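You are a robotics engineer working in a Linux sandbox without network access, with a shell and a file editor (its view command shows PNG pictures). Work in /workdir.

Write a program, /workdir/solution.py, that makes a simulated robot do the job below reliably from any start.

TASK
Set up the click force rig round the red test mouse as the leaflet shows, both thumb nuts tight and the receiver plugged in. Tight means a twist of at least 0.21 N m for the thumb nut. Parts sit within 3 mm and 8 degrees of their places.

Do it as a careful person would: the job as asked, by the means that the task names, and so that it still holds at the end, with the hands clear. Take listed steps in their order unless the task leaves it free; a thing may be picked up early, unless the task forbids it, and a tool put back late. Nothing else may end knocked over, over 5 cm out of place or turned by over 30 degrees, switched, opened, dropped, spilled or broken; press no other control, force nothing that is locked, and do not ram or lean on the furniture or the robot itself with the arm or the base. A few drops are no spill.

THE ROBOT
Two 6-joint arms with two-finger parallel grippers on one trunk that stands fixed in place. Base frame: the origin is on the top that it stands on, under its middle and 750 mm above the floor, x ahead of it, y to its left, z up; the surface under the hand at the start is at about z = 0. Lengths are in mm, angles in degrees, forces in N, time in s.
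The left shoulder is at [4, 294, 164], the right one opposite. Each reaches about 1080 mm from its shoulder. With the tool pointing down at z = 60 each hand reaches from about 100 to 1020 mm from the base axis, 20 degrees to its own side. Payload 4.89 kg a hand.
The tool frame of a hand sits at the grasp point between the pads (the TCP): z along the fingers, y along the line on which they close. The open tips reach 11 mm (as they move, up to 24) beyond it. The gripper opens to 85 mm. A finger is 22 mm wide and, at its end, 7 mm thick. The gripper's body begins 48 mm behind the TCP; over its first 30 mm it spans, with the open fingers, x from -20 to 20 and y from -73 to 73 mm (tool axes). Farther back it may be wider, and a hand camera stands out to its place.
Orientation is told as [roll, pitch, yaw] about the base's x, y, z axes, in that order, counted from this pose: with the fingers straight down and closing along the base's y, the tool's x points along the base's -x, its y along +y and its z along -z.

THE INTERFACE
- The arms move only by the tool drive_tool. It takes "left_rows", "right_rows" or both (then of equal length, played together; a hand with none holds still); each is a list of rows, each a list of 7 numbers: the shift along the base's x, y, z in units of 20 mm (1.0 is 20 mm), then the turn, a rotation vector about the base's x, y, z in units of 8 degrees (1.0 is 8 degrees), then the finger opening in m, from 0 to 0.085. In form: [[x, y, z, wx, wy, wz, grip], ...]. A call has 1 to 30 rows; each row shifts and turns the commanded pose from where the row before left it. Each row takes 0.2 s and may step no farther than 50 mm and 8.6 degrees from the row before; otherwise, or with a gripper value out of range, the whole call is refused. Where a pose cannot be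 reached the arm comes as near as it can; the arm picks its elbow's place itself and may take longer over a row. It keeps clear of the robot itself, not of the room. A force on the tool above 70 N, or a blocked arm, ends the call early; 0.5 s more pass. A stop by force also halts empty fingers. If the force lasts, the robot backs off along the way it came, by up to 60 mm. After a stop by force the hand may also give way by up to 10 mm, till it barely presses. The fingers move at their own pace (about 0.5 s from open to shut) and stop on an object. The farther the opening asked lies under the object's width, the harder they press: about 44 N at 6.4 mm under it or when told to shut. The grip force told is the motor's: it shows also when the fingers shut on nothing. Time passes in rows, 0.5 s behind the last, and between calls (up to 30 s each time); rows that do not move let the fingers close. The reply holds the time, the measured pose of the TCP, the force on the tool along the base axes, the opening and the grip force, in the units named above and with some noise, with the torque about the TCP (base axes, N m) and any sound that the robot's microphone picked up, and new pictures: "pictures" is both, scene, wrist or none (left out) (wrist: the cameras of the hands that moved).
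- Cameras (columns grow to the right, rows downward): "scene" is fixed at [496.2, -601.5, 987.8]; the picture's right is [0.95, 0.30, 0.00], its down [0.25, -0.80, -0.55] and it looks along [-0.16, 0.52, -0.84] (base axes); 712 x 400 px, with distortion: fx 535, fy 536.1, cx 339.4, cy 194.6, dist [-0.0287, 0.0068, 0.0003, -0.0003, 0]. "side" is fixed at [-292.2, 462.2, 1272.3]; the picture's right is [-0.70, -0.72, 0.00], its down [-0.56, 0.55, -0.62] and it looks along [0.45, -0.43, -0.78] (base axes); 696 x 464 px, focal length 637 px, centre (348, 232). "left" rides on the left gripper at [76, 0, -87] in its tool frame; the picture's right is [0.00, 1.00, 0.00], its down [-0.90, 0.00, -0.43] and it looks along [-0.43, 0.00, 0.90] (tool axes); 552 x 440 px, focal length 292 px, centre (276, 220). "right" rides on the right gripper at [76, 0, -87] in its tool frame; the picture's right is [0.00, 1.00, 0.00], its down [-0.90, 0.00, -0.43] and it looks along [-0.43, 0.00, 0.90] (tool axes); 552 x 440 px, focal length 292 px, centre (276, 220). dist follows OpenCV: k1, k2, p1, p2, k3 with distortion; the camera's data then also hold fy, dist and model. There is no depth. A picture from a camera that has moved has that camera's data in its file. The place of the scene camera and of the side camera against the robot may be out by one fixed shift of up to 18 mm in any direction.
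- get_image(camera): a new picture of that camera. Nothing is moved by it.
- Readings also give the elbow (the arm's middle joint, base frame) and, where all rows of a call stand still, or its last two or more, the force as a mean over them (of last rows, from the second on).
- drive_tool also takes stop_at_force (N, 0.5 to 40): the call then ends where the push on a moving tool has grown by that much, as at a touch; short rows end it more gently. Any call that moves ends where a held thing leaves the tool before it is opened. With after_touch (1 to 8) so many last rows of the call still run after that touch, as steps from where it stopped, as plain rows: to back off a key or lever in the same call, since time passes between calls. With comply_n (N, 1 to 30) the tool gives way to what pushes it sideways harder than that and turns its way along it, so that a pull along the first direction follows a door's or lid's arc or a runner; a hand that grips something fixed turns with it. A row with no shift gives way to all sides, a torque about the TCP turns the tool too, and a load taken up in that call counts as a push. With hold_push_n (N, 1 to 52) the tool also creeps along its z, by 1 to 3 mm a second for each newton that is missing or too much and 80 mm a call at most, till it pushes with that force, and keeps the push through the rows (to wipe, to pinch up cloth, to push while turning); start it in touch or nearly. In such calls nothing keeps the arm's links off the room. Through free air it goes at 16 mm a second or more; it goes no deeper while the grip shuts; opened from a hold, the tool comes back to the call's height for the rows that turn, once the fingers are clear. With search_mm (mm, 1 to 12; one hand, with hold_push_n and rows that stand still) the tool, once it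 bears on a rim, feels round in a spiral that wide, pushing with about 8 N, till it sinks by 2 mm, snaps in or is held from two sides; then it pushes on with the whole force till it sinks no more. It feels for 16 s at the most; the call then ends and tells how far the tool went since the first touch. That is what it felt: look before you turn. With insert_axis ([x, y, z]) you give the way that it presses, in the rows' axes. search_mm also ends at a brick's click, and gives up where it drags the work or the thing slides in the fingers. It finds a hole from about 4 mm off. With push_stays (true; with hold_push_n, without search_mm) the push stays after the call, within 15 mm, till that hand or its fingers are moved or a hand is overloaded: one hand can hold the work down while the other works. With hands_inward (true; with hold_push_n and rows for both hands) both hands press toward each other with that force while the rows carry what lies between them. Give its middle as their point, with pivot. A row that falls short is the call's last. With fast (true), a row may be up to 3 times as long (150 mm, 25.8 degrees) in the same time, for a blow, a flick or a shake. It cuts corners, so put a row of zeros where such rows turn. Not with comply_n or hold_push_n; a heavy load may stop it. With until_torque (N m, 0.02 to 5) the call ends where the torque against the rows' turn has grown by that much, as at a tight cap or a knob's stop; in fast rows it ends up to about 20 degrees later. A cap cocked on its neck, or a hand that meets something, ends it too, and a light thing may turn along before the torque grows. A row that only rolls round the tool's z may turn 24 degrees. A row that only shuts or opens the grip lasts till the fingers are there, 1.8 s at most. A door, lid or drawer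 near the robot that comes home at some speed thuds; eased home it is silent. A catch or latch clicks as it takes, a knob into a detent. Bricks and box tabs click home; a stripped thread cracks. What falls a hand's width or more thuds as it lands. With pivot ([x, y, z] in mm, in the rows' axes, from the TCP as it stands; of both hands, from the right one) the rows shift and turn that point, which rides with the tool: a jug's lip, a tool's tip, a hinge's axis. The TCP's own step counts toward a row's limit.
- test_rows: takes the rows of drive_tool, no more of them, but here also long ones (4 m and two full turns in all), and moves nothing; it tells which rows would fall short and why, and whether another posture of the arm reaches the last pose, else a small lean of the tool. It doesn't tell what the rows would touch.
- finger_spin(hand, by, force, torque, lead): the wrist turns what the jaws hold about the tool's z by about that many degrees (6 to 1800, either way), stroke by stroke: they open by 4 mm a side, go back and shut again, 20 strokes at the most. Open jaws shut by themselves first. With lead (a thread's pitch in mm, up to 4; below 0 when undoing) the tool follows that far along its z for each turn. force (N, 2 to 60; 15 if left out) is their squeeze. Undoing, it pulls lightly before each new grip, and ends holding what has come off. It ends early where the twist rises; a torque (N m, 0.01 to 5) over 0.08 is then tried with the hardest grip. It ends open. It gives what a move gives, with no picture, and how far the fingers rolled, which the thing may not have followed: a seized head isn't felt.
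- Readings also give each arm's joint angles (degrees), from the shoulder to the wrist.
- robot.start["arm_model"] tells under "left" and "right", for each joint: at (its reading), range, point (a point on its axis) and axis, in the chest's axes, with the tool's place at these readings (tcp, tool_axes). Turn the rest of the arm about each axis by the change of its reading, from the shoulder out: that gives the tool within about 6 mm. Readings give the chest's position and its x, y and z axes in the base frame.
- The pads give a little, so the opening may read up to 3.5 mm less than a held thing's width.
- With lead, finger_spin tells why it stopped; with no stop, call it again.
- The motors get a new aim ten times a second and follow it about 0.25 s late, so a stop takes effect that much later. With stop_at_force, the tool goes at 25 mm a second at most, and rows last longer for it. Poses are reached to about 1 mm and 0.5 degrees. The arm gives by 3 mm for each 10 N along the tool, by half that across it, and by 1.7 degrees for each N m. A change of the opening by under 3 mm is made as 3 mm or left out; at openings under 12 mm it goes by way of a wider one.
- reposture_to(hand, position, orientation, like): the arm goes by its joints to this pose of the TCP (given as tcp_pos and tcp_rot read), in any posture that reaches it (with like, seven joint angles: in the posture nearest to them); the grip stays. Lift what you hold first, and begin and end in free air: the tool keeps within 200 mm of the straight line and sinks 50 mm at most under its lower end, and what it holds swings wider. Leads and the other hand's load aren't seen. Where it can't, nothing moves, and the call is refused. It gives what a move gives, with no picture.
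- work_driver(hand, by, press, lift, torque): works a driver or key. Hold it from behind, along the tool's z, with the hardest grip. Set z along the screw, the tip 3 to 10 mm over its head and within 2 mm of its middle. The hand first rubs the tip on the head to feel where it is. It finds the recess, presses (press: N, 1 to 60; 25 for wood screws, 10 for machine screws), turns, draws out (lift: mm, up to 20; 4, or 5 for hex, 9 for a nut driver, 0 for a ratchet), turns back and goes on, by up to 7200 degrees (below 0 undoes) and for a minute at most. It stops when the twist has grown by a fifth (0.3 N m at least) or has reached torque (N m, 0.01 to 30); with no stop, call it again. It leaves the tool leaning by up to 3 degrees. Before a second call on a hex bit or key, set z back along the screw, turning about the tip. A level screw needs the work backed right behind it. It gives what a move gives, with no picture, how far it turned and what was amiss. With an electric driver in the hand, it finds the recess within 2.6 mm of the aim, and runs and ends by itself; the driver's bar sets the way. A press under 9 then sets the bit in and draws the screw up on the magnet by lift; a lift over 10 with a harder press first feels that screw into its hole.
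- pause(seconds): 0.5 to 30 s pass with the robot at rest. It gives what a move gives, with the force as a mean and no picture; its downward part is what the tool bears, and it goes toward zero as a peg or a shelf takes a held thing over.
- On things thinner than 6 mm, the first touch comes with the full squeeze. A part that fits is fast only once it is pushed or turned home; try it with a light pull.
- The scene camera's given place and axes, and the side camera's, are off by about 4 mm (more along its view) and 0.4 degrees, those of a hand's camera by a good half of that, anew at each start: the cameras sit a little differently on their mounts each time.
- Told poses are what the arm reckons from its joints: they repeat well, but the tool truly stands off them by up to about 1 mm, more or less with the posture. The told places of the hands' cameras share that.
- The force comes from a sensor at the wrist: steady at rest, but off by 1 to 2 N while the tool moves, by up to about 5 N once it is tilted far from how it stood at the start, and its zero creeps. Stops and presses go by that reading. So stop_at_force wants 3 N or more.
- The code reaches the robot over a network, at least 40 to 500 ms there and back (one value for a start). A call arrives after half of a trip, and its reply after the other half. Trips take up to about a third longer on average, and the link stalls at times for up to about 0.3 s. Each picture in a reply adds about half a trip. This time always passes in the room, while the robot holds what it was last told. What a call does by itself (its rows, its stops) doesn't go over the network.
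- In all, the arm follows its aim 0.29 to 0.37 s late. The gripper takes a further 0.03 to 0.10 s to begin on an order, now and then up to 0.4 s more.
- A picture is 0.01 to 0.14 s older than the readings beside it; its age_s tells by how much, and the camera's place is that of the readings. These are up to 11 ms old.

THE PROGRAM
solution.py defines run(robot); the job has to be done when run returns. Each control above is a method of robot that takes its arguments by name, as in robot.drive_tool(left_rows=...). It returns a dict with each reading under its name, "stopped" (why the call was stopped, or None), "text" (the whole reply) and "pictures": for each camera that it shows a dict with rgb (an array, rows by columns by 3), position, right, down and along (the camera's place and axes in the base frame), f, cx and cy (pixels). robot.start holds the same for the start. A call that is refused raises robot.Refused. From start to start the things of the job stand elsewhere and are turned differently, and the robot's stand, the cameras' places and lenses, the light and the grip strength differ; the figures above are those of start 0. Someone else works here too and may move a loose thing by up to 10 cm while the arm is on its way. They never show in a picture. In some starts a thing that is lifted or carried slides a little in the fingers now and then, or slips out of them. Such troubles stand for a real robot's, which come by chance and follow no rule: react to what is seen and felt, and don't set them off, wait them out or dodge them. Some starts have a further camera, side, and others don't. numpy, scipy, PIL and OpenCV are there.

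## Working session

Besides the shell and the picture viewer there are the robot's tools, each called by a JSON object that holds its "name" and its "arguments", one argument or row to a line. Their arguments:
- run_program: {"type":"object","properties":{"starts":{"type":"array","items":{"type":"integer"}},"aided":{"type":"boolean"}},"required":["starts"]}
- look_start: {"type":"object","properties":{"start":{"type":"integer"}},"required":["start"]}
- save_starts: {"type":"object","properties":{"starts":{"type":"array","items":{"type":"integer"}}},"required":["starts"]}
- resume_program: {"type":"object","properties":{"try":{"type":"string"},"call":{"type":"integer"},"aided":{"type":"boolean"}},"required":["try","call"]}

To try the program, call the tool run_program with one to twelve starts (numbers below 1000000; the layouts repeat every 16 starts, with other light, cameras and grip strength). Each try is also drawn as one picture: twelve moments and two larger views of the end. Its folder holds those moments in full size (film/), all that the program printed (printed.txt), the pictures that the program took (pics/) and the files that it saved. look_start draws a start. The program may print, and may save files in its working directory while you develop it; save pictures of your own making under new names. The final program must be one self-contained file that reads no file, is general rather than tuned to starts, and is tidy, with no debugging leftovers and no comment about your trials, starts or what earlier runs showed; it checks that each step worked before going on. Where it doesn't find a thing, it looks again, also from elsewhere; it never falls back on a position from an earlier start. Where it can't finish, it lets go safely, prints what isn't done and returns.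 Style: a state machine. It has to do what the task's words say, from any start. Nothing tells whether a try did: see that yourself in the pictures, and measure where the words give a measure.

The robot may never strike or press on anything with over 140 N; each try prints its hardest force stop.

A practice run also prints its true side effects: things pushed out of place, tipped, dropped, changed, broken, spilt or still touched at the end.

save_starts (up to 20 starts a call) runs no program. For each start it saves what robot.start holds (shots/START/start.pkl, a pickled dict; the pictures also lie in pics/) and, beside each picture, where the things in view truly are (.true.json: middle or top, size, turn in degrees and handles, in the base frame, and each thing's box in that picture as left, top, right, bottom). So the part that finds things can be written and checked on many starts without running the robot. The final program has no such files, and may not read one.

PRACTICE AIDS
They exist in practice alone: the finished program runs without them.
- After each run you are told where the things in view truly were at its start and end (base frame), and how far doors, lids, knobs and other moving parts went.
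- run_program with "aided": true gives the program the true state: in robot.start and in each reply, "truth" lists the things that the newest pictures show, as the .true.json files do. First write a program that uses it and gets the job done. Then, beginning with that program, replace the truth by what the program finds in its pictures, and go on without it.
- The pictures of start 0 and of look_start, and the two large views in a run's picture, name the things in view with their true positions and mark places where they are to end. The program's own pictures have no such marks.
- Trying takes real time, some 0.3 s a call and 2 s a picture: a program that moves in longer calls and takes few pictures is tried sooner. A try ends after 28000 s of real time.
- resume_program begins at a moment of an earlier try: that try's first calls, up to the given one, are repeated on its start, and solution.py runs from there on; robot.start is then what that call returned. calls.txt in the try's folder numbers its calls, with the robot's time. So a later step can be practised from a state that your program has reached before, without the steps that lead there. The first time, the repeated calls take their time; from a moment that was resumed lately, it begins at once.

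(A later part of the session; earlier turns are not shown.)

```bash
cd /workdir && ls && ls runs | tail -20 && cat build.sh && cat x7.py && wc -l src/*
```

```text
__pycache__
a.txt
b.txt
build.sh
d1.py
dev.py
e1.py
ed.py
g1.py
k2.npy
m1.py
m2.py
m3.py
m4.py
m5.py
m6.py
m7.py
m8.py
m9.py
meas.py
mk.py
mont.py
nb.sh
nt.sh
o.png
p1.py
pics
runs
scenes
shots
slid.py
solution.py
src
src_b18
src_b20
src_old
start0
t1.py
t2.py
top.py
tp.sh
v
w1.py
w10.py
w11.py
w12.py
w2.py
w3.py
w4.py
w5.py
w6.py
w7.py
w8.py
w9.py
x1.py
x10.py
x2.py
x3.py
x4.py
x5.py
x6.py
x7.py
x8.py
x9.py
xlib.py
xm.py
xrec.py
019_start17
019_start18
019_start20
019_start21
019_start23
019_start24
019_start38
020_start20
021_start20
022_start20
023_start20
024_start20
025_start16
025_start17
025_start19
025_start21
025_start24
025_start26
025_start28
025_start29
cd /workdir; cat src/*.py xrec.py > solution.py; [ -n "$1" ] && echo "RESUME=('$1',$2)" >> solution.py; [ -n "$3" ] && cat $3 >> solution.py; python -m py_compile solution.py
def tr(job):
    P=np.round(job.scene.fittings['plate'].pose[:3,3]/10)*10;T={}
    for e in [x[2] for x in LOG if x[0]=='get_image'][-3:]:
        for t in e['truth']:
            if 'mouse' in t['name']:T['m']='%d %d/%d'%(*(np.array(t['centre'])-P)[:2],t['yaw'])
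            if t['centre'][2]>62 and 'nut' not in t['name']:
                own=(t['centre'][1]-P[1])*job.step.seat[1,3]>0;k=t['name'].split()[-1][0]
                if own or k=='w':T[k if own else 'W']='%d %d/%d'%(*(np.array(t['centre'])-P)[:2],t['tilt'])
    return ' '.join(k+':'+T[k] for k in 'bwWm' if k in T)
def peek(job,tag):
    h=job.hand;P=job.scene.fittings['plate'].pose;h.set_fingers(85);idx=[]
    for az in (-28,28):
        if job.arms.reach(h,P@upright((25,0,0),az)@tool_pose((-75,0,90),0,-20)):h.look();idx.append(job.robot.n)
    note(0,' PEEK',tag,*idx)
verify0,inspect0,true0,release0=Job.verify,Job.inspect,Job.true_up,Job.release;RNG=np.random.default_rng();sits0=sits;LAST={};CY=[0];REL=['']
def sits(part,seat):
    if part.kind=='weight':LAST[int(seat[1,3]<JOB[0].scene.fittings['plate'].pose[1,3])+1]=(part.centre-apply(seat,part.shape.centre)).round(1)
    return sits0(part,seat)
def release(self):
    if self.step.kind=='weight' and self.plan.seats:REL[0]=(self.hand.load.centre-apply(self.rig@self.step.seat,(0,0,9))).round(1)
    return release0(self)
def verify(self):
    st=self.step;LAST.clear();fresh=self.trued;nxt=verify0(self)
    if st.kind=='weight' and LAST and fresh:note(0,' RES',st.name[-1],REL[0],LAST[int(st.name[-1])],'ok' if st.done else 'BAD',tr(self))
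    return nxt
def true_up(self):
    global AS_TRUED,AS_WEIGHTED
    t=RNG.choice([.35,.7]);AS_TRUED=(t,.9);AS_WEIGHTED=(t,1.5 if t<.5 else 1.0);s=RNG.choice([1.2,2.0]);CY[0]+=1
    for st in self.steps[-2:]:st.short=s
    nxt=true0(self);peek(self,'%.2f,%.1f,%s'%(t,s,','.join('%.2f'%x for st in self.steps[11:13] for x in st.offset[:2])));return nxt
def inspect(self):
    LAST.clear();nxt=inspect0(self);note(0,' RES inspect',nxt.__name__,*[LAST[k] for k in sorted(LAST)])
    if nxt!=self.finish or CY[0]>=3:return nxt
    for s in self.steps:s.failures=0
    self.reopen_plungers();return self.choose
Job.verify,Job.inspect,Job.true_up,Job.release=verify,inspect,true_up,release;Job.PATIENCE=9
   101 src/10_geometry.py
    99 src/20_body.py
   218 src/30_shapes.py
   265 src/40_vision.py
    84 src/45_finding.py
   201 src/47_scene.py
   260 src/50_hand.py
   261 src/60_planning.py
   164 src/65_crew.py
   505 src/70_job.py
  2158 total
```

```bash
cd /workdir && for d in runs/025_*; do echo == $d; grep -E "PEEK|RES" $d/notes.txt; done
```

```text
== runs/025_start16
494  PEEK 0.35,1.2,-0.78,-0.13,-0.66,0.30 491 494
526  RES 1 [0.3 2.1 1.9] [1.1 2.1 0.6] ok b:25 15/2 w:26 16/2 m:-3 0/-89
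557  RES 2 [ 1.  -0.5  1.7] [ 1.  -1.4  0.7] ok b:25 -15/1 w:26 -16/2 W:26 16/2 m:-3 0/-89
562  RES inspect finish [0.9 1.7 0.5] [ 1.2 -1.4  0.3]
720  PEEK 0.35,1.2,-0.78,-0.13,-0.66,0.30 718 720
752  RES 1 [0.6 1.4 2.2] [1.6 1.7 0.3] ok b:25 15/4 w:27 16/4 m:-3 0/-90
785  RES 2 [-0.3 -1.5  0.3] [-0.5 -1.9  0.3] ok b:25 -15/1 w:25 -16/2 W:27 16/3 m:-3 0/-90
790  RES inspect finish [1.8 1.6 0.1] [-0.3 -1.9  0.1]
945  PEEK 0.35,2.0,-0.78,-0.13,-0.66,0.30 943 945
977  RES 1 [0.1 1.6 2.5] [ 0.8  2.4 -0.1] ok b:25 15/3 w:26 17/3 m:-4 0/-90
1006  RES 2 [ 0.3 -1.1  2.8] [ 1.1 -2.1  0.1] ok b:25 -15/3 w:26 -16/3 W:26 17/3 m:-4 0/-90
1016  RES inspect finish [ 0.8  2.4 -0.1] [ 1.5 -1.5  0.7]
== runs/025_start17
499  PEEK 0.35,2.0,-0.61,0.01,-0.79,0.18 497 499
535  RES 1 [0.8 1.1 1. ] [1.8 2.  0.4] BAD b:25 15/3 w:27 17/3 m:-3 0/-90
688  PEEK 0.70,2.0,-0.61,0.01,-0.79,0.18 686 688
720  RES 1 [1.2 2.2 2.1] [ 1.5  2.3 -0. ] BAD b:25 15/2 w:27 17/2 m:-3 0/-90
837  PEEK 0.70,1.2,-0.61,0.01,-0.79,0.18 835 837
877  RES 1 [-0.2  1.   1.7] [0.2 2.2 0.3] ok b:25 16/3 w:25 17/3 m:-3 -1/-90
915  RES 2 [-0.4 -0.9  2.2] [-0.  -1.2  1.1] ok b:25 -15/0 w:25 -16/1 W:25 17/3 m:-3 -1/-90
925  RES inspect finish [ 0.4  2.  -0.3] [ 0.1 -1.1  0.7]
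== runs/025_start19
== runs/025_start21
486  PEEK 0.70,1.2,-0.58,-0.30,-0.37,-0.31 484 486
517  RES 1 [0.3 0.7 1.2] [0.4 0.4 0.6] ok b:25 15/0 w:26 15/1 m:-2 0/-90
554  RES 2 [ 1.2 -2.   2.3] [ 1.9 -1.9  0.6] BAD b:25 -15/2 w:27 -16/2 W:26 15/1 m:-2 0/-90
697  PEEK 0.70,2.0,-0.58,-0.30,-0.37,-0.31 695 697
729  RES 1 [0.7 1.3 3.5] [2.  1.6 0. ] ok b:25 15/3 w:27 16/3 m:-2 0/-90
761  RES 2 [ 0.4 -1.9  1.4] [ 0.6 -2.3  0.3] ok b:25 -15/0 w:26 -17/1 W:27 16/2 m:-2 0/-90
766  RES inspect finish [1.9 1.7 0.1] [ 0.6 -2.4 -0.1]
925  PEEK 0.70,1.2,-0.58,-0.30,-0.37,-0.31 923 925
956  RES 1 [0.4 1.8 1.3] [0.5 1.9 0. ] ok b:25 15/0 w:26 16/1 m:-2 0/-90
988  RES 2 [ 0.9 -1.9  1. ] [ 0.9 -2.6  0.7] BAD b:25 -15/2 w:26 -17/2 W:26 16/1 m:-2 0/-90
1154  PEEK 0.70,2.0,-0.58,-0.30,-0.37,-0.31 1152 1154
1185  RES 1 [-0.   1.   1.8] [ 0.2  0.7 -0.5] ok b:25 15/0 w:25 15/1 m:-4 -1/-90
1216  RES 2 [ 0.8 -1.8  2. ] [ 1.6 -2.6  0.3] BAD b:25 -16/2 w:27 -17/2 W:25 15/1 m:-4 -1/-90
1366  PEEK 0.70,1.2,-0.58,-0.30,-0.37,-0.31 1364 1366
1397  RES 1 [ 0.6 -0.3  1. ] [ 1.  -0.4 -0.1] ok b:25 15/0 w:26 14/1 m:-4 -1/-90
1430  RES 2 [ 0.7 -2.1  2.3] [ 1.3 -2.9  0.2] BAD b:26 -15/2 w:26 -17/2 W:26 14/1 m:-4 -1/-90
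== runs/025_start24
556  PEEK 0.70,1.2,-0.51,-0.33,-0.46,-0.46 554 556
587  RES 1 [0.6 0.8 1. ] [0.9 0.8 0.1] ok b:25 15/2 w:26 15/2 m:-2 0/-91
620  RES 2 [ 0.6 -1.6  2.2] [ 0.8 -1.6  0.1] ok b:25 -15/0 w:26 -16/1 W:26 15/2 m:-2 0/-91
625  RES inspect finish [ 0.6  0.9 -0. ] [ 0.7 -1.3  0.4]
783  PEEK 0.70,1.2,-0.51,-0.33,-0.46,-0.46 781 783
814  RES 1 [0.2 1.  0.9] [0.4 1.4 0.1] ok b:25 15/0 w:25 16/0 m:-2 0/-90
844  RES 2 [ 1.4 -1.4  0.9] [1.7 4.6 0. ] BAD b:25 -14/7 w:27 -10/7 W:25 16/0 m:-2 0/-90
990  PEEK 0.35,2.0,-0.51,-0.33,-0.46,-0.46 988 990
1019  RES 1 [0.2 1.4 2.3] [1.4 2.9 0.5] BAD b:25 15/4 w:26 17/4 m:-4 0/-90
1126  PEEK 0.35,2.0,-0.51,-0.33,-0.46,-0.46 1124 1126
1156  RES 1 [0.7 1.5 2.5] [ 0.7  2.9 -0.2] BAD b:25 15/3 w:26 17/3 m:-3 0/-90
== runs/025_start26
572  PEEK 0.70,2.0,-0.05,-0.72,-0.13,0.01 570 572
604  RES 1 [1.1 0.4 2.4] [ 1.8  1.6 -0. ] ok b:26 15/3 w:27 16/3 m:-2 0/-90
637  RES 2 [ 0.8 -1.7  2.1] [ 1.  -3.3  0.5] BAD b:25 -16/3 w:26 -18/3 W:27 16/3 m:-2 0/-90
823  PEEK 0.35,2.0,-0.05,-0.72,-0.13,0.01 821 823
853  RES 1 [1.4 0.9 1.9] [2.1 1.4 0.3] ok b:26 15/3 w:27 16/3 m:-3 0/-90
884  RES 2 [ 0.5 -1.   2. ] [ 1.8 -2.5  0.6] BAD b:26 -16/4 w:27 -17/4 W:27 16/3 m:-3 0/-90
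1025  PEEK 0.35,1.2,-0.05,-0.72,-0.13,0.01 1023 1025
1060  RES 1 [1.  0.5 1.5] [1.9 2.7 0.3] BAD b:26 15/4 w:27 17/4 m:-3 0/-90
== runs/025_start28
492  PEEK 0.35,1.2,-0.53,-0.53,-0.47,-0.52 490 492
524  RES 1 [-0.1  0.4  1.1] [2.2 1.5 0.3] BAD b:25 15/4 w:27 16/4 m:-2 1/-91
639  PEEK 0.70,2.0,-0.53,-0.53,-0.47,-0.52 637 639
675  RES 1 [-0.2  0.7  0.8] [1.  2.2 0.6] ok b:25 15/4 w:26 17/4 m:-3 1/-91
707  RES 2 [ 0.7 -2.1  3.2] [ 1.8 -2.   0. ] BAD b:25 -15/2 w:27 -16/2 W:26 17/4 m:-3 1/-91
862  PEEK 0.70,2.0,-0.53,-0.53,-0.47,-0.52 860 862
892  RES 1 [0.4 0.5 0.5] [1.  1.8 0.6] ok b:25 15/3 w:26 16/3 m:-3 1/-91
923  RES 2 [ 0.6 -2.1  1.1] [ 0.4 -2.9  0.2] BAD b:25 -15/2 w:25 -17/2 W:26 16/3 m:-3 1/-91
1064  PEEK 0.70,2.0,-0.53,-0.53,-0.47,-0.52 1062 1064
1097  RES 1 [0.7 0.5 1.4] [ 0.8  1.1 -0.2] ok b:25 15/2 w:26 16/2 m:-3 2/-90
1127  RES 2 [-0.1 -2.3  1.8] [-0.2 -2.8  0.1] BAD b:25 -15/1 w:25 -17/1 W:26 16/2 m:-3 2/-90
== runs/025_start29
505  PEEK 0.70,2.0,-0.54,-0.15,-0.73,-0.10 503 505
536  RES 1 [0.7 1.6 2.3] [0.5 2.1 0.4] ok b:25 15/2 w:26 17/2 m:-3 0/-90
581  RES 2 [ 0.8 -2.   1.6] [ 1.  -0.9  0.8] ok b:25 -15/0 w:26 -15/179 W:25 16/2 m:-3 0/-90
586  RES inspect finish [0.2 2.2 0.2] [ 1.  -0.5  0.5]
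738  PEEK 0.70,1.2,-0.54,-0.15,-0.73,-0.10 736 738
769  RES 1 [0.6 1.4 0.8] [ 0.4  1.5 -0.2] ok b:25 15/0 w:25 16/179 m:-3 0/-90
817  RES 2 [ 0.5 -1.5  2.1] [ 0.9 -1.2  0.6] ok b:25 -15/0 w:26 -16/2 W:25 16/179 m:-3 0/-90
822  RES inspect finish [0.3 1.7 0.1] [ 0.9 -0.9  0.5]
978  PEEK 0.35,1.2,-0.54,-0.15,-0.73,-0.10 976 978
1008  RES 1 [1.1 0.9 1.1] [1.3 2.  0.4] ok b:25 15/3 w:26 16/177 m:-3 1/-90
1039  RES 2 [ 0.4 -1.8  1.1] [ 0.4 -2.2 -0. ] ok b:25 -15/2 w:25 -17/2 W:26 16/177 m:-3 1/-90
1044  RES inspect finish [ 1.4  1.8 -0.2] [ 0.2 -2.5 -0.5]
```

```bash
cd /workdir && cat src/70_job.py | head -330
```

```text
# ---------------------------------------------------------------------------- the job

def tool_for(hand, goal):
    """The tool pose, turned as little as may be, that brings the hand's load to the goal."""
    held, part = hand.aim @ hand.grip, PARTS[hand.load.kind]
    tilt = np.cross(held[:3, 2], goal[:3, 2])
    held = turn(unit(tilt), np.degrees(np.arctan2(np.linalg.norm(tilt), held[:3, 2] @ goal[:3, 2]))) @ held
    if part.symmetry:
        held = held @ turn(Z, wrapped(rotation_between(held, goal) @ goal[:3, 2], part.symmetry))
    held[:3, 3] = goal[:3, 3]
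    return held @ inverse(hand.grip)


class Job:
    """A state machine: each state is a method that returns the next state, or None at the end."""
    PATIENCE = 14  # setbacks at one step before the job is given up

    def __init__(self, robot):
        self.robot, self.scene, self.steps = robot, Scene(), leaflet_steps()
        self.arms = Arms(robot, self.scene)
        self.step, self.plan, self.hand = self.steps[0], None, self.arms.hands[0]
        self.rig = None  # the rig's pose in the latest close views
        self.mouth = self.goal = None  # the poses at which the part in hand enters its place, and ends in it
        self.stray = None  # a part that was found not quite in its place
        self.last_seen = None
        self.surveyed = self.trued = False

    def run(self):
        state = self.survey
        while state:
            note(self, state.__name__)  # DEV
            try:
                following = state()
            except (Trouble, self.robot.Refused) as trouble:
                print(f"{self.step.name}: {trouble}")
                note(self, 'TROUBLE', trouble)  # DEV
                self.step.failures += 1
                following = {self.give_up: self.finish, self.finish: None}.get(state, self.recover)
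            exhausted = self.step.failures >= self.PATIENCE and state not in (self.give_up, self.finish)
            state = self.give_up if exhausted else following
        undone = [step.name for step in self.steps if not step.done]
        print("Not done: " + ", ".join(undone) if undone else "The rig is set up.")

    @property
    def seat(self):
        return self.scene.fittings["plate"].pose @ self.step.seat

    def planner(self, thing):
        return Planner(self.scene, self.arms.hands, thing)

    def steps_of(self, kind):
        return [step for step in self.steps if step.kind == kind]

    def reopen_plungers(self):
        """Both stand on the loose mouse, so that neither can be touched without upsetting the other."""
        self.trued = False
        for step in self.steps_of("plunger"):
            step.reopen()

    def occupy_seat(self):
        self.vacate_seat()
        self.step.part = Thing(self.step.kind, self.seat)
        self.scene.build(self.step.part)

    def vacate_seat(self):
        if self.step.part:
            self.scene.built.remove(self.step.part)
        self.step.part = None

    # ------------------------------------------------------------------------ finding the parts

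    def survey(self):
        """Finds the plate and the leaflet, calibrates the hands' cameras on the plate, and lists the loose parts."""
        hands, fittings = self.arms.hands, self.scene.fittings
        for hand in hands:
            hand.move(raised(hand.aim, max(340 - hand.aim[2, 3], 0)))
        self.arms.rest_both()
        views = {hand: self.arms.look_round(hand, self.step.failures) for hand in hands}
        both = sum(views.values(), [])
        plate, leaflet = find_by_holes("plate", PIN_HOLES, PLATE_TOP, both), find_leaflet(both)
        if not (plate and leaflet):
            raise Trouble(f"the {'leaflet' if plate else 'base plate'} is not in sight")
        fittings.update(plate=plate, leaflet=leaflet)
        for hand in hands[::-1]:
            views[hand] += self.arms.calibrate(hand)
            views[hand] += self.arms.look_from(hand, [tool_pose(apply(leaflet.pose, (50, 280 * hand.outward, 240)), 0, 10)])
            for view in views[hand]:
                view.place(hand.camera.mount_error)
                view.mask_robot()
        both = sum(views.values(), [])
        fittings["leaflet"] = find_leaflet(both) or leaflet
        self.scene.update(both)
        self.surveyed, self.last_seen = True, plate.centre
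        note(self, ' '.join(f'{t.kind[:4]}{t.score:.2f}' for t in sorted(self.scene.things, key=lambda t: t.kind)))  # DEV
        return self.choose

    def choose(self):
        """Takes up the leaflet's next open step, and picks a part and a plan for it."""
        open_steps = [step for step in self.steps if not step.done]
        if not open_steps:
            return self.inspect
        in_the_way = [step for step in self.steps_of("weight") if step.touched and not self.trued]
        self.step = (in_the_way + open_steps)[0]
        if self.step.touched:
            return self.verify
        if self.step.kind == "weight" and not self.trued:
            return self.true_up
        for thing in sorted(self.scene.loose_of(self.step.kind), key=lambda thing: thing.failures / 4 - thing.score):
            self.plan, self.last_seen = self.planner(thing).plan(self.seat), thing.centre
            if self.plan:
                return self.approach
        return self.search

    def search(self):
        """Looks for a part: where one was last seen, then from high over the bench, then closely all over it."""
        known, attempt = self.scene.loose_of(self.step.kind), self.step.failures
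        spots = sorted(np.mgrid[40:640:140, -560:561:160, 0:1].reshape(3, -1).T,
                       key=lambda spot: np.linalg.norm(spot - self.last_seen))
        looks = itertools.chain((self.arms.look_at(self.last_seen, 170, 40 * attempt + turned) for turned in (-90, 90)),
                                (self.arms.look_round(hand, attempt) for hand in (self.hand, self.hand.other)),
                                (self.arms.look_at(spot, 150, 40 * attempt) for spot in spots))
        self.step.failures += 0.5
        for views in looks:
            self.scene.update(views)
            if any(all(distance(thing.pose, old.pose) > 8 for old in known) for thing in self.scene.loose_of(self.step.kind)):
                return self.choose
        self.step.failures += 4
        self.step.touched = True
        return self.choose

    # ------------------------------------------------------------------------ taking and carrying

    def approach(self):
        """Brings the hand over the part, and makes sure from there that the plan still fits."""
        views = []
        for _ in range(3):
            plan = self.plan
            note(self, ' plan', plan.hand.side, plan.thing.centre, plan.pick.pose[:3, 3], plan.grip[:3, 3], plan.seats, plan.cost, plan.pick.opening)  # DEV
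            self.come_over()
            views.append(self.hand.look())
            self.scene.update(views)
            thing = self.scene.nearest(plan.thing, 15)
            if thing is None:
                raise Trouble("the part is no longer where it was seen")
            again = self.planner(thing).plan(self.seat)
            if again is None:
                raise Trouble("there is no room to take the part")
            note(self, ' seen', thing.centre - plan.thing.centre, thing.score, thing.tilt)  # DEV
            self.plan = again
            if again.hand is plan.hand and np.linalg.norm(rotation_between(plan.pick.pose, again.pick.pose)) < 20:
                return self.grasp
        self.come_over()
        return self.grasp

    def come_over(self):
        plan = self.plan
        self.hand, self.last_seen = plan.hand, plan.thing.centre
        self.hand.opening = plan.pick.opening
        poses = raised(plan.pick.pose, Planner.HOVER), plan.pick.pose
        if not (self.arms.reach(self.hand, *poses, plan.put.pose) or self.arms.reach(self.hand, *poses)):
            self.hand.unreachable.append(plan.pick.pose)
            raise Trouble("no clear way leads to the part")

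    def take_hold(self):
        plan, hand = self.plan, self.hand
        thing, hand.opening = plan.thing, plan.pick.opening
        thing.failures += 1
        hand.settle(raised(plan.pick.pose, Planner.HOVER - 12))
        if hand.feel(plan.pick.pose, 8, step=4):
            raise Trouble("the fingers met something on their way down")
        hand.set_fingers(plan.hold.width - 9)
        note(self, ' shut', hand.gap, plan.hold.width, hand.pose[:3, 3] - plan.pick.pose[:3, 3], hand.force, hand.reply[hand.side + '_finger_force'])  # DEV
        if not plan.hold.fills(hand.gap):
            raise Trouble("the fingers did not close on the part")
        view = hand.look()
        thing.pose = view.tool @ plan.grip
        thing.pose[2, 3] = (plan.pick.pose @ plan.grip)[2, 3]
        free = sliding(unit(np.cross(view.tool[:3, 1], Z))) + (turning(thing, Z) if thing.shape.radius > 30 else [])
        found = fit(thing, [view], free, 2, self.scene.things)
        hand.load, hand.grip = thing, inverse(view.tool) @ (found if found.edges > 25 else thing).pose
        self.scene.loose.remove(thing)
        note(self, ' grip', hand.grip[:3, 3] - plan.grip[:3, 3], found.score, found.edges)  # DEV

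    def grasp(self):
        self.take_hold()
        if not self.plan.hold.bears:
            return self.drag
        self.hand.move(raised(self.hand.aim, Planner.HOVER), step=12)
        return self.carry

    def drag(self):
        """Slides the part over the bench, as far toward its freer place as it goes without force."""
        self.hand.feel(raised(self.plan.put.pose, 1), 8, 4)
        self.goal = self.hand.load.pose
        self.goal = upright(self.goal[:3, 3] * (1, 1, 0), heading(self.goal[:3, 0]))
        return self.release

    def carry(self):
        plan, hand = self.plan, self.hand
        self.goal = plan.put.pose @ plan.grip
        height = max(self.step.depth + 18, 56 - self.goal[2, 3]) if plan.seats else Planner.HOVER
        if not self.arms.reach(hand, raised(plan.put.pose, height), plan.put.pose):
            hand.unreachable.append(plan.put.pose)
            raise Trouble("no clear way leads to the part's place")
        return self.align

    def align(self):
        """Looks from just over the part's place at how the part lies in the hand, and where exactly it has to go."""
        hand, step = self.hand, self.step
        views = self.arms.look_twice(hand)
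        if not self.plan.hold.fills(hand.gap):
            raise Trouble("the part is no longer in the hand")
        before, hand.grip = hand.grip, grip_in(hand, views)
        if np.abs(apply(hand.grip - before, hand.load.shape.points)).max() > 3:
            raise Trouble("the part has slid in the fingers")
        for view in views:
            view.clear[view.silhouette([Thing(hand.load.kind, view.tool @ hand.grip)], margin=3)] = 0
        if not self.plan.seats:
            self.scene.update(views)
            return self.set_down
        rig = self.rig = rig_in(self.scene, views)
        self.goal = rig @ step.seat
        self.mouth = raised(self.goal, step.depth)
        if step.guide:
            ideal = rig @ step.guide.seat
            guide = part_on(ideal, step.guide, self.scene, views)
            if guide is None or (step.guide.delicate and guide.tilt > 8):
                self.plan.tries += 1
                if self.plan.tries >= 2:
                    step.guide.reopen()
                    self.reopen_plungers()
                raise Trouble(f"the {step.guide.name} does not show in its place")
            others = [thing for thing in self.scene.things if thing is not step.guide.part]
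            found = fit(guide, views, sliding(X, Y, Z), 0, others, within=(self.mouth[:3, 3], 32))
            self.mouth[:3, 3] = apply(found.pose @ inverse(ideal), self.mouth[:3, 3])
            note(self, ' guide', self.mouth[:3, 3] - raised(self.goal, step.depth)[:3, 3], found.pose[:3, 3] - ideal[:3, 3], found.score, found.edges)  # DEV
            self.goal = raised(self.mouth, -step.depth)
            if step.kind == "plunger":
                self.goal = rig @ step.leaning(*AS_SET_IN)
            elif step.kind == "weight":
                self.goal = raised(rig @ step.leaning(*AS_WEIGHTED), (found.pose - ideal)[2, 3])
            else:
                found = fit(Thing(guide.kind, ideal), views, level_freedoms(guide), 1.2, others)
                step.offset = apply(inverse(rig) @ found.pose @ inverse(step.guide.seat) - np.eye(4), step.seat[:3, 3])
                note(self, ' offset', step.offset)  # DEV
        return self.enter

    # ------------------------------------------------------------------------ putting in place

    def set_down(self):
        hand = self.hand
        home = tool_for(hand, self.goal)
        hand.settle(raised(home, 45))
        if hand.feel(raised(home, 8), 6, 4):
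            hand.unreachable.append(self.plan.put.pose)
            raise Trouble("something is in the way on the bench")
        hand.feel(raised(home, -3), 3.5, 0.7)
        note(self, ' down', hand.pose[:3, 3] - home[:3, 3], hand.force)  # DEV
        return self.release

    def enter(self):
        """Starts the part into its hole or onto its post; a plunger is too easily pushed over to feel round on."""
        hand, step = self.hand, self.step
        mouth, step.touched = tool_for(hand, self.mouth), True
        self.plan.tries += 1
        entered, ahead = min(4.0, (step.depth - step.short) / 2), unit(np.cross(mouth[:3, 1], Z))
        for offset in (0, 1.2, -1.2, 2.4, -2.4) if step.delicate else (0,):
            entry = shift(offset * ahead) @ mouth
            hand.move(raised(entry, 14))
            hand.settle(raised(entry, 4))
            caught = hand.feel(hand.snapped(raised(entry, -6)), 3 if step.delicate else 5, 0.6 if step.delicate else 1.0)
            note(self, ' in', caught, hand.pose[:3, 3] - mouth[:3, 3], hand.force)  # DEV
            if not caught or hand.pose[2, 3] < mouth[2, 3] - entered:
                return self.lower
        if not step.delicate:
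            hand.press(6)
            note(self, ' search', hand.pose[:3, 3] - mouth[:3, 3], hand.force, said(hand))  # DEV
            if hand.pose[2, 3] < mouth[2, 3] - entered:
                self.goal = shift((hand.pose - mouth)[:3, 3] * (1, 1, 0)) @ self.goal
                return self.lower
        raise Trouble("the part does not go in")

    def lower(self):
        hand, step = self.hand, self.step
        home = tool_for(hand, raised(self.goal, step.short))
        caught = hand.pose[2, 3] > home[2, 3] + 6 and hand.feel(hand.snapped(raised(home, 3)), 5, 2.5)
        if not caught and hand.pose[2, 3] > home[2, 3] + 0.5:
            hand.feel(hand.snapped(raised(home, 0 if step.delicate else -3)), 3.5, 0.7)
        note(self, ' down', caught, hand.pose[:3, 3] - home[:3, 3], hand.force)  # DEV
        if hand.pose[2, 3] > home[2, 3] + 1.8 and not (step.delicate or step.kind == "receiver"):
            hand.press(6)
            note(self, ' press', hand.pose[:3, 3] - home[:3, 3], hand.force, said(hand))  # DEV
        return {"receiver": self.plug_in, "bridge": self.set_back, "nut": self.tighten}.get(step.kind, self.release)

    def plug_in(self):
        """Pushes the receiver home; it is fast if it snaps in, or else if it withstands a light pull."""
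        hand = self.hand
        hand.press(28)
        note(self, ' plug', hand.pose[:3, 3] - tool_for(hand, self.goal)[:3, 3], hand.force, said(hand))  # DEV
        if "snap" not in hand.heard:
            if not hand.feel(raised(hand.aim, 5), 3, 0.3):
                raise Trouble("the receiver does not catch in its socket")
            hand.press(28)
        self.step.fastened = True
        return self.release

    def set_back(self):
        """Draws the bridge back against its posts, which makes up for the forward lean of the weights."""
        hand = self.hand
        hand.feel(shift(-2.5 * self.rig[:3, 0]) @ hand.aim, 4, 0.5)
        note(self, ' back', hand.pose[:3, 3] - tool_for(hand, self.goal)[:3, 3], hand.force, said(hand))  # DEV
        return self.release

    def tighten(self):
        hand = self.hand
        hand.load = None
        for _ in range(5):
            stopped = hand.spin(by=1440, force=20, torque=NUT_TORQUE, lead=THREAD_PITCH)
            note(self, ' spin', hand.pose[:3, 3], hand.gap, said(hand))  # DEV
            if stopped:
                break
        if "rose to the torque" not in stopped:
            raise Trouble("the nut did not come tight")
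        self.step.fastened = True
        return self.release

    def release(self):
        hand, plan = self.hand, self.plan
        hand.load = None
        hand.set_fingers(max(plan.put.opening, hand.opening))
```

```bash
cd /workdir && sed -n 331,505p src/70_job.py; cat xrec.py
```

```text
        hand.move(raised(hand.aim, Planner.HOVER), step=12)
        if plan.seats:
            self.occupy_seat()
            self.step.fastened |= self.step.kind == "plunger"
            return self.verify
        self.scene.loose.append(Thing(plan.thing.kind, self.goal))
        self.scene.update([hand.look()])
        self.step.failures += 0.5
        return self.choose

    def true_up(self):
        """Stands the plungers up in their loose guides, by pinching each across the button's slope and then along it."""
        hand, width = self.hand, PARTS["plunger"].holds[0].width
        height, hand.opening = COLLAR_TOP + 4 + tip_reach(width), width + 16
        for step in self.steps_of("plunger"):
            pinches = [step.leaning(*AS_TRUED) @ tool_pose(height * Z, step.side * (DOWNHILL + yaw)) for yaw in range(0, 360, 90)]
            pinches = np.array([pose @ shift(3 * step.side * np.sign(pose[1, 0]) * X) for pose in pinches])
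            costs = self.planner(step.part).arm_costs(hand, self.rig @ pinches, width)
            for index in min(itertools.product((0, 2), (1, 3)), key=lambda pair: costs[list(pair)].sum()):
                if not self.arms.reach(hand, raised(self.rig @ pinches[index], 40)):
                    self.hand = hand.other
                    raise Trouble("no clear way leads to the plunger")
                pose = rig_in(self.scene, [hand.look()]) @ pinches[index]
                hand.settle(raised(pose, 26))
                if hand.feel(hand.snapped(pose), 4, 3):
                    self.reopen_plungers()
                    raise Trouble("the fingers met something on their way down")
                hand.trim(pose, height * Z)
                hand.pinch(width - 4)
                note(self, ' pinch', hand.gap, apply(inverse(pose) @ hand.pose, (0, 0, height)), hand.force)  # DEV
                hand.pinch(width + 16)
                hand.move(raised(hand.aim, 40), step=10)
        self.trued = True
        return self.choose

    # ------------------------------------------------------------------------ checking

    def verify(self):
        """Looks at the step's seat: the part is in place, or it needs another touch, or it is not there."""
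        step, spot = self.step, apply(self.seat, SHAPES[self.step.kind].centre)
        sightings, hand, needed = [], self.hand, 2 if step.kind == "weight" else 1
        may_stay = self.trued if step.kind == "weight" else step.fastened or step.kind not in NEED_FASTENING
        for turned in (-80, 80, 0) if step.kind == "weight" else (0, 70, -70):
            if turned or np.linalg.norm(hand.aim[:3, 3] - spot - Planner.HOVER * Z) > 50:
                hand = self.arms.hover(spot, tool_pose((10, 0, 85)), turned + 40 * np.sin(step.failures)) or hand
            views = self.arms.look_twice(hand)
            self.rig = rig_in(self.scene, views)
            self.goal = self.rig @ step.seat
            part = part_on(self.goal, step, self.scene, views)
            if part:
                sightings.append(inverse(self.rig) @ part.pose)
                part.pose = self.rig @ mean_pose(sightings[-needed:])
                self.occupy_seat()
                step.done = len(sightings) >= needed and sits(part, self.goal) and may_stay
                if step.done:
                    return self.choose
            if len(sightings) > 1:
                break
        if sightings:
            self.stray = Thing(step.kind, self.rig @ mean_pose(sightings[-needed:]))
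            step.failures += 1
            return self.take_off if step.kind == "weight" else self.adjust
        step.touched = step.done = False
        self.vacate_seat()
        self.scene.update(views)
        return self.choose

    def adjust(self):
        """Takes hold again of a part that is on its seat, but not home, not straight or not fast."""
        step, part = self.step, self.stray
        if step.kind != "plunger":
            part.pose = shift(part.centre - apply(self.goal, part.shape.centre)) @ self.goal
        self.vacate_seat()
        self.scene.forget_at(part)
        plan = self.planner(part).plan_to_seat(self.goal)
        if plan is None:
            raise Trouble("there is no room to set the part right")
        self.plan, hand = plan, plan.hand
        self.scene.loose.append(part)
        self.come_over()
        self.take_hold()
        if step.delicate:
            self.goal = self.rig @ step.leaning(*AS_SET_IN)
            hand.feel(shift(6 * part.pose[:3, 2]) @ hand.aim, 5, 0.7)
        hand.feel(raised(tool_for(hand, self.goal), max((part.pose - self.goal)[2, 3], 5 * step.delicate)), 5, 0.7)
        return self.lower

    def take_off(self):
        """Takes a weight that leans too far off again, so that its plunger can be stood up anew."""
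        step, weight, hold = self.step, self.stray, PARTS["weight"].holds[0]
        tools = np.array([weight.pose @ tool_pose((0, 2 * step.side, 5 + tip_reach(hold.width)), yaw) for yaw in (90, -90)])
        costs = {(hand, index): cost for hand in self.arms.hands
                 for index, cost in enumerate(self.planner(weight).arm_costs(hand, tools, hold.width))}
        hand, index = min(costs, key=costs.get)
        grip, pick = inverse(tools[index]) @ weight.pose, Stance(tools[index], hold.width + 14, 0)
        self.plan = Plan(hand, weight, hold, grip, pick, replace(pick, pose=self.seat @ inverse(grip)), True, 0)
        self.come_over()
        pose = rig_in(self.scene, [hand.look()]) @ inverse(self.rig) @ pick.pose
        hand.settle(pose @ shift(-26 * Z))
        if hand.feel(pose, 4, 3):
            raise Trouble("the fingers met something on their way down")
        hand.pinch(hold.width - 9)
        note(self, ' pinch', hand.side, hand.gap, hand.force)  # DEV
        if hand.feel(pose @ shift(-32 * Z), 5, 1.5) or not hold.fills(hand.gap):
            raise Trouble("the weight does not come off")
        hand.load, hand.grip, step.touched = weight, grip, False
        self.vacate_seat()
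        self.reopen_plungers()
        hand.move(raised(hand.aim, 25))
        self.plan = self.planner(weight).replan(self.plan, None) or self.plan
        return self.give_up if self.plan.seats else self.carry

    def inspect(self):
        """Looks over the finished rig from both sides, and takes up again any step whose part is out of place."""
        plate, sitting = self.scene.fittings["plate"], set()
        for turned in (-90, 0, 90):
            hand = self.arms.hover(plate.centre, tool_pose((10, 0, 125)), turned)
            views = self.arms.look_twice(hand or self.hand)
            rig = rig_in(self.scene, views)
            for step in set(self.steps) - sitting:
                part = step.kind in ON_SHOW and part_on(rig @ step.seat, step, self.scene, views)
                if step.kind not in ON_SHOW or (part and sits(part, rig @ step.seat)):
                    sitting.add(step)
            if len(sitting) == len(self.steps):
                return self.finish
        for step in set(self.steps) - sitting:
            step.reopen()
        return self.choose

    # ------------------------------------------------------------------------ setbacks and the end

    def recover(self):
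        """Backs straight up; a part still in the hand gets a new plan, by way of the bench after two vain tries."""
        hand, plan, step = self.hand, self.plan, self.step
        reply = self.robot.pause(seconds=1.5)
        for each in self.arms.hands:
            each.read(reply)
        if not self.surveyed:
            return self.survey
        if hand.load and plan.hold.fills(hand.gap):
            clear = self.seat[2, 3] + step.depth + 18 if distance(hand.load.pose, self.seat) < 100 else 0
            lift = max(clear, 56) - lowest(hand.load.pose[None], hand.load.shape.boxes)[0]
            if not hand.feel(raised(hand.aim, max(lift, 1)), 15, 4):
                if plan.tries >= 2 and step.kind == "receiver":
                    step.seat = step.seat @ turn(Z, 180)
                again = self.planner(hand.load).replan(plan, self.seat if plan.seats and plan.tries < 2 else None)
                self.plan = again or plan
                return self.carry if again else self.give_up
        if hand.load:
            self.last_seen, hand.load = hand.pose[:3, 3], None
            step.touched |= np.linalg.norm((hand.pose - self.seat)[:2, 3]) < 60
        if plan:
            hand.set_fingers(max(plan.hold.width + 7, hand.gap + 4, hand.opening))
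        for each in self.arms.hands:
            if Space(self.scene).travel_room(each, [each.aim])[2:4].min() < -2:
                each.feel(raised(each.aim, Planner.HOVER), 15, 5)
        self.scene.update([hand.look()])
        return self.choose

    def give_up(self):
        """Lowers what the hand still holds till it bears on something, and lets go."""
        hand = self.hand
        if hand.load:
            plan = self.planner(hand.load).replan(self.plan, None)
            if plan:
                self.arms.reach(hand, raised(plan.put.pose, Planner.HOVER))
            hand.feel(raised(hand.aim, -hand.aim[2, 3]), 4, 2)
            hand.load = None
            hand.set_fingers(hand.gap + 10)
        if hand.aim[2, 3] < 150:
            hand.feel(raised(hand.aim, Planner.HOVER), 15, 5)
        return self.finish

    def finish(self):
        self.arms.rest_both()

import pickle,time,traceback
np.set_printoptions(suppress=True,linewidth=200,precision=2)
LOG=[]
class Rec:
    def __init__(s,r):
        s.r=r;s.start=r.start;s.Refused=r.Refused;s.n=0;s.pics=0;s.keep('start',{},r.start)
    def keep(s,name,kw,d):
        e=dict(d);e['pictures']={c:{k:v for k,v in p.items() if k!='rgb'} for c,p in d.get('pictures',{}).items()};LOG.append((name,kw,e))
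    def __getattr__(s,name):
        def call(**kw):
            d=getattr(s.r,name)(**kw);s.n+=1;s.keep(name,kw,d);return d
        return call
def dump(job):
    return dict(fittings=[(t.kind,t.pose.copy(),t.score) for t in job.scene.fittings.values() if t],loose=[(t.kind,t.pose.copy(),t.score) for t in job.scene.loose],built=[(t.kind,t.pose.copy(),t.score) for t in job.scene.built],
                cams={h.side:(h.camera.mount_error,list(h.camera.offsets[:12]),list(h.camera.tints)) for h in job.arms.hands},hands={h.side:(h.aim,h.pose,h.gap,h.load and h.load.kind,h.grip) for h in job.arms.hands})
NOTES=open('notes.txt','w');SNAP={};GRIPS={}
def said(hand):
    t=hand.reply['text'];return ' '.join(l for l in t.split('\n') if not l.startswith(('left','right','clock','chest'))).replace('; the commanded pose is now the measured one','')[:300]
JOB=[]
def note(job,*a):
    job=JOB[0]
    if a[0] in(' grip',' held'):GRIPS[job.robot.n]=(job.hand.load.kind,job.hand.grip.copy(),a[0])
    if a[0]=='choose':SNAP[job.robot.n]=dict(dump(job),done=[s.done for s in job.steps],offsets=[s.offset for s in job.steps],touched=[s.touched for s in job.steps])
    print(job.robot.n,*([job.step.name] if a[0]=='approach' else []),*[round(float(x),2) if isinstance(x,(float,np.floating)) else x for x in a],file=NOTES,flush=True)
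def restore(job,D):
    job.scene.fittings={k:Thing(k,p,s) for k,p,s in D['fittings']};job.scene.loose=[Thing(*t) for t in D['loose']];job.scene.built=[Thing(*t) for t in D['built']]
    for h in job.arms.hands:h.camera=Camera(*D['cams'][h.side]);h.opening=h.gap
    job.scene.built=[]
    for s,d,o,t in zip(job.steps,D['done'],D.get('offsets',[OLD.get(RESUME[0],(-.6,0,0))]*17),D.get('touched',D['done'])):
        s.offset=o;s.touched=t
        if d:job.step=s;job.occupy_seat();s.fastened=s.done=True
OLD={'019_start18':(-.6,-.55,0),'019_start20':(-.68,.38,0),'019_start21':(-.57,.07,0),'019_start23':(-.78,.38,0)}
RESUME=None
def run(robot):
    if RESUME and 'arm_model' not in robot.start:robot.start['arm_model']=pickle.load(open('/workdir/shots/0/start.pkl','rb'))['arm_model']
    job=Job(Rec(robot));t=time.time();JOB.append(job)
    try:
        if RESUME:
            restore(job,pickle.load(open(f'/workdir/runs/{RESUME[0]}/snap.pkl','rb'))[RESUME[1]]);job.survey=job.choose;job.surveyed=True;job.last_seen=job.scene.fittings['plate'].centre
        job.run()
    except Exception:traceback.print_exc()
    print(job.robot.n,'calls','real',round(time.time()-t),'cpu',round(time.process_time()))
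    pickle.dump(dump(job),open('scene.pkl','wb'));pickle.dump(LOG,open('log.pkl','wb'));pickle.dump(GRIPS,open('grips.pkl','wb'));pickle.dump(SNAP,open('snap.pkl','wb'))
```

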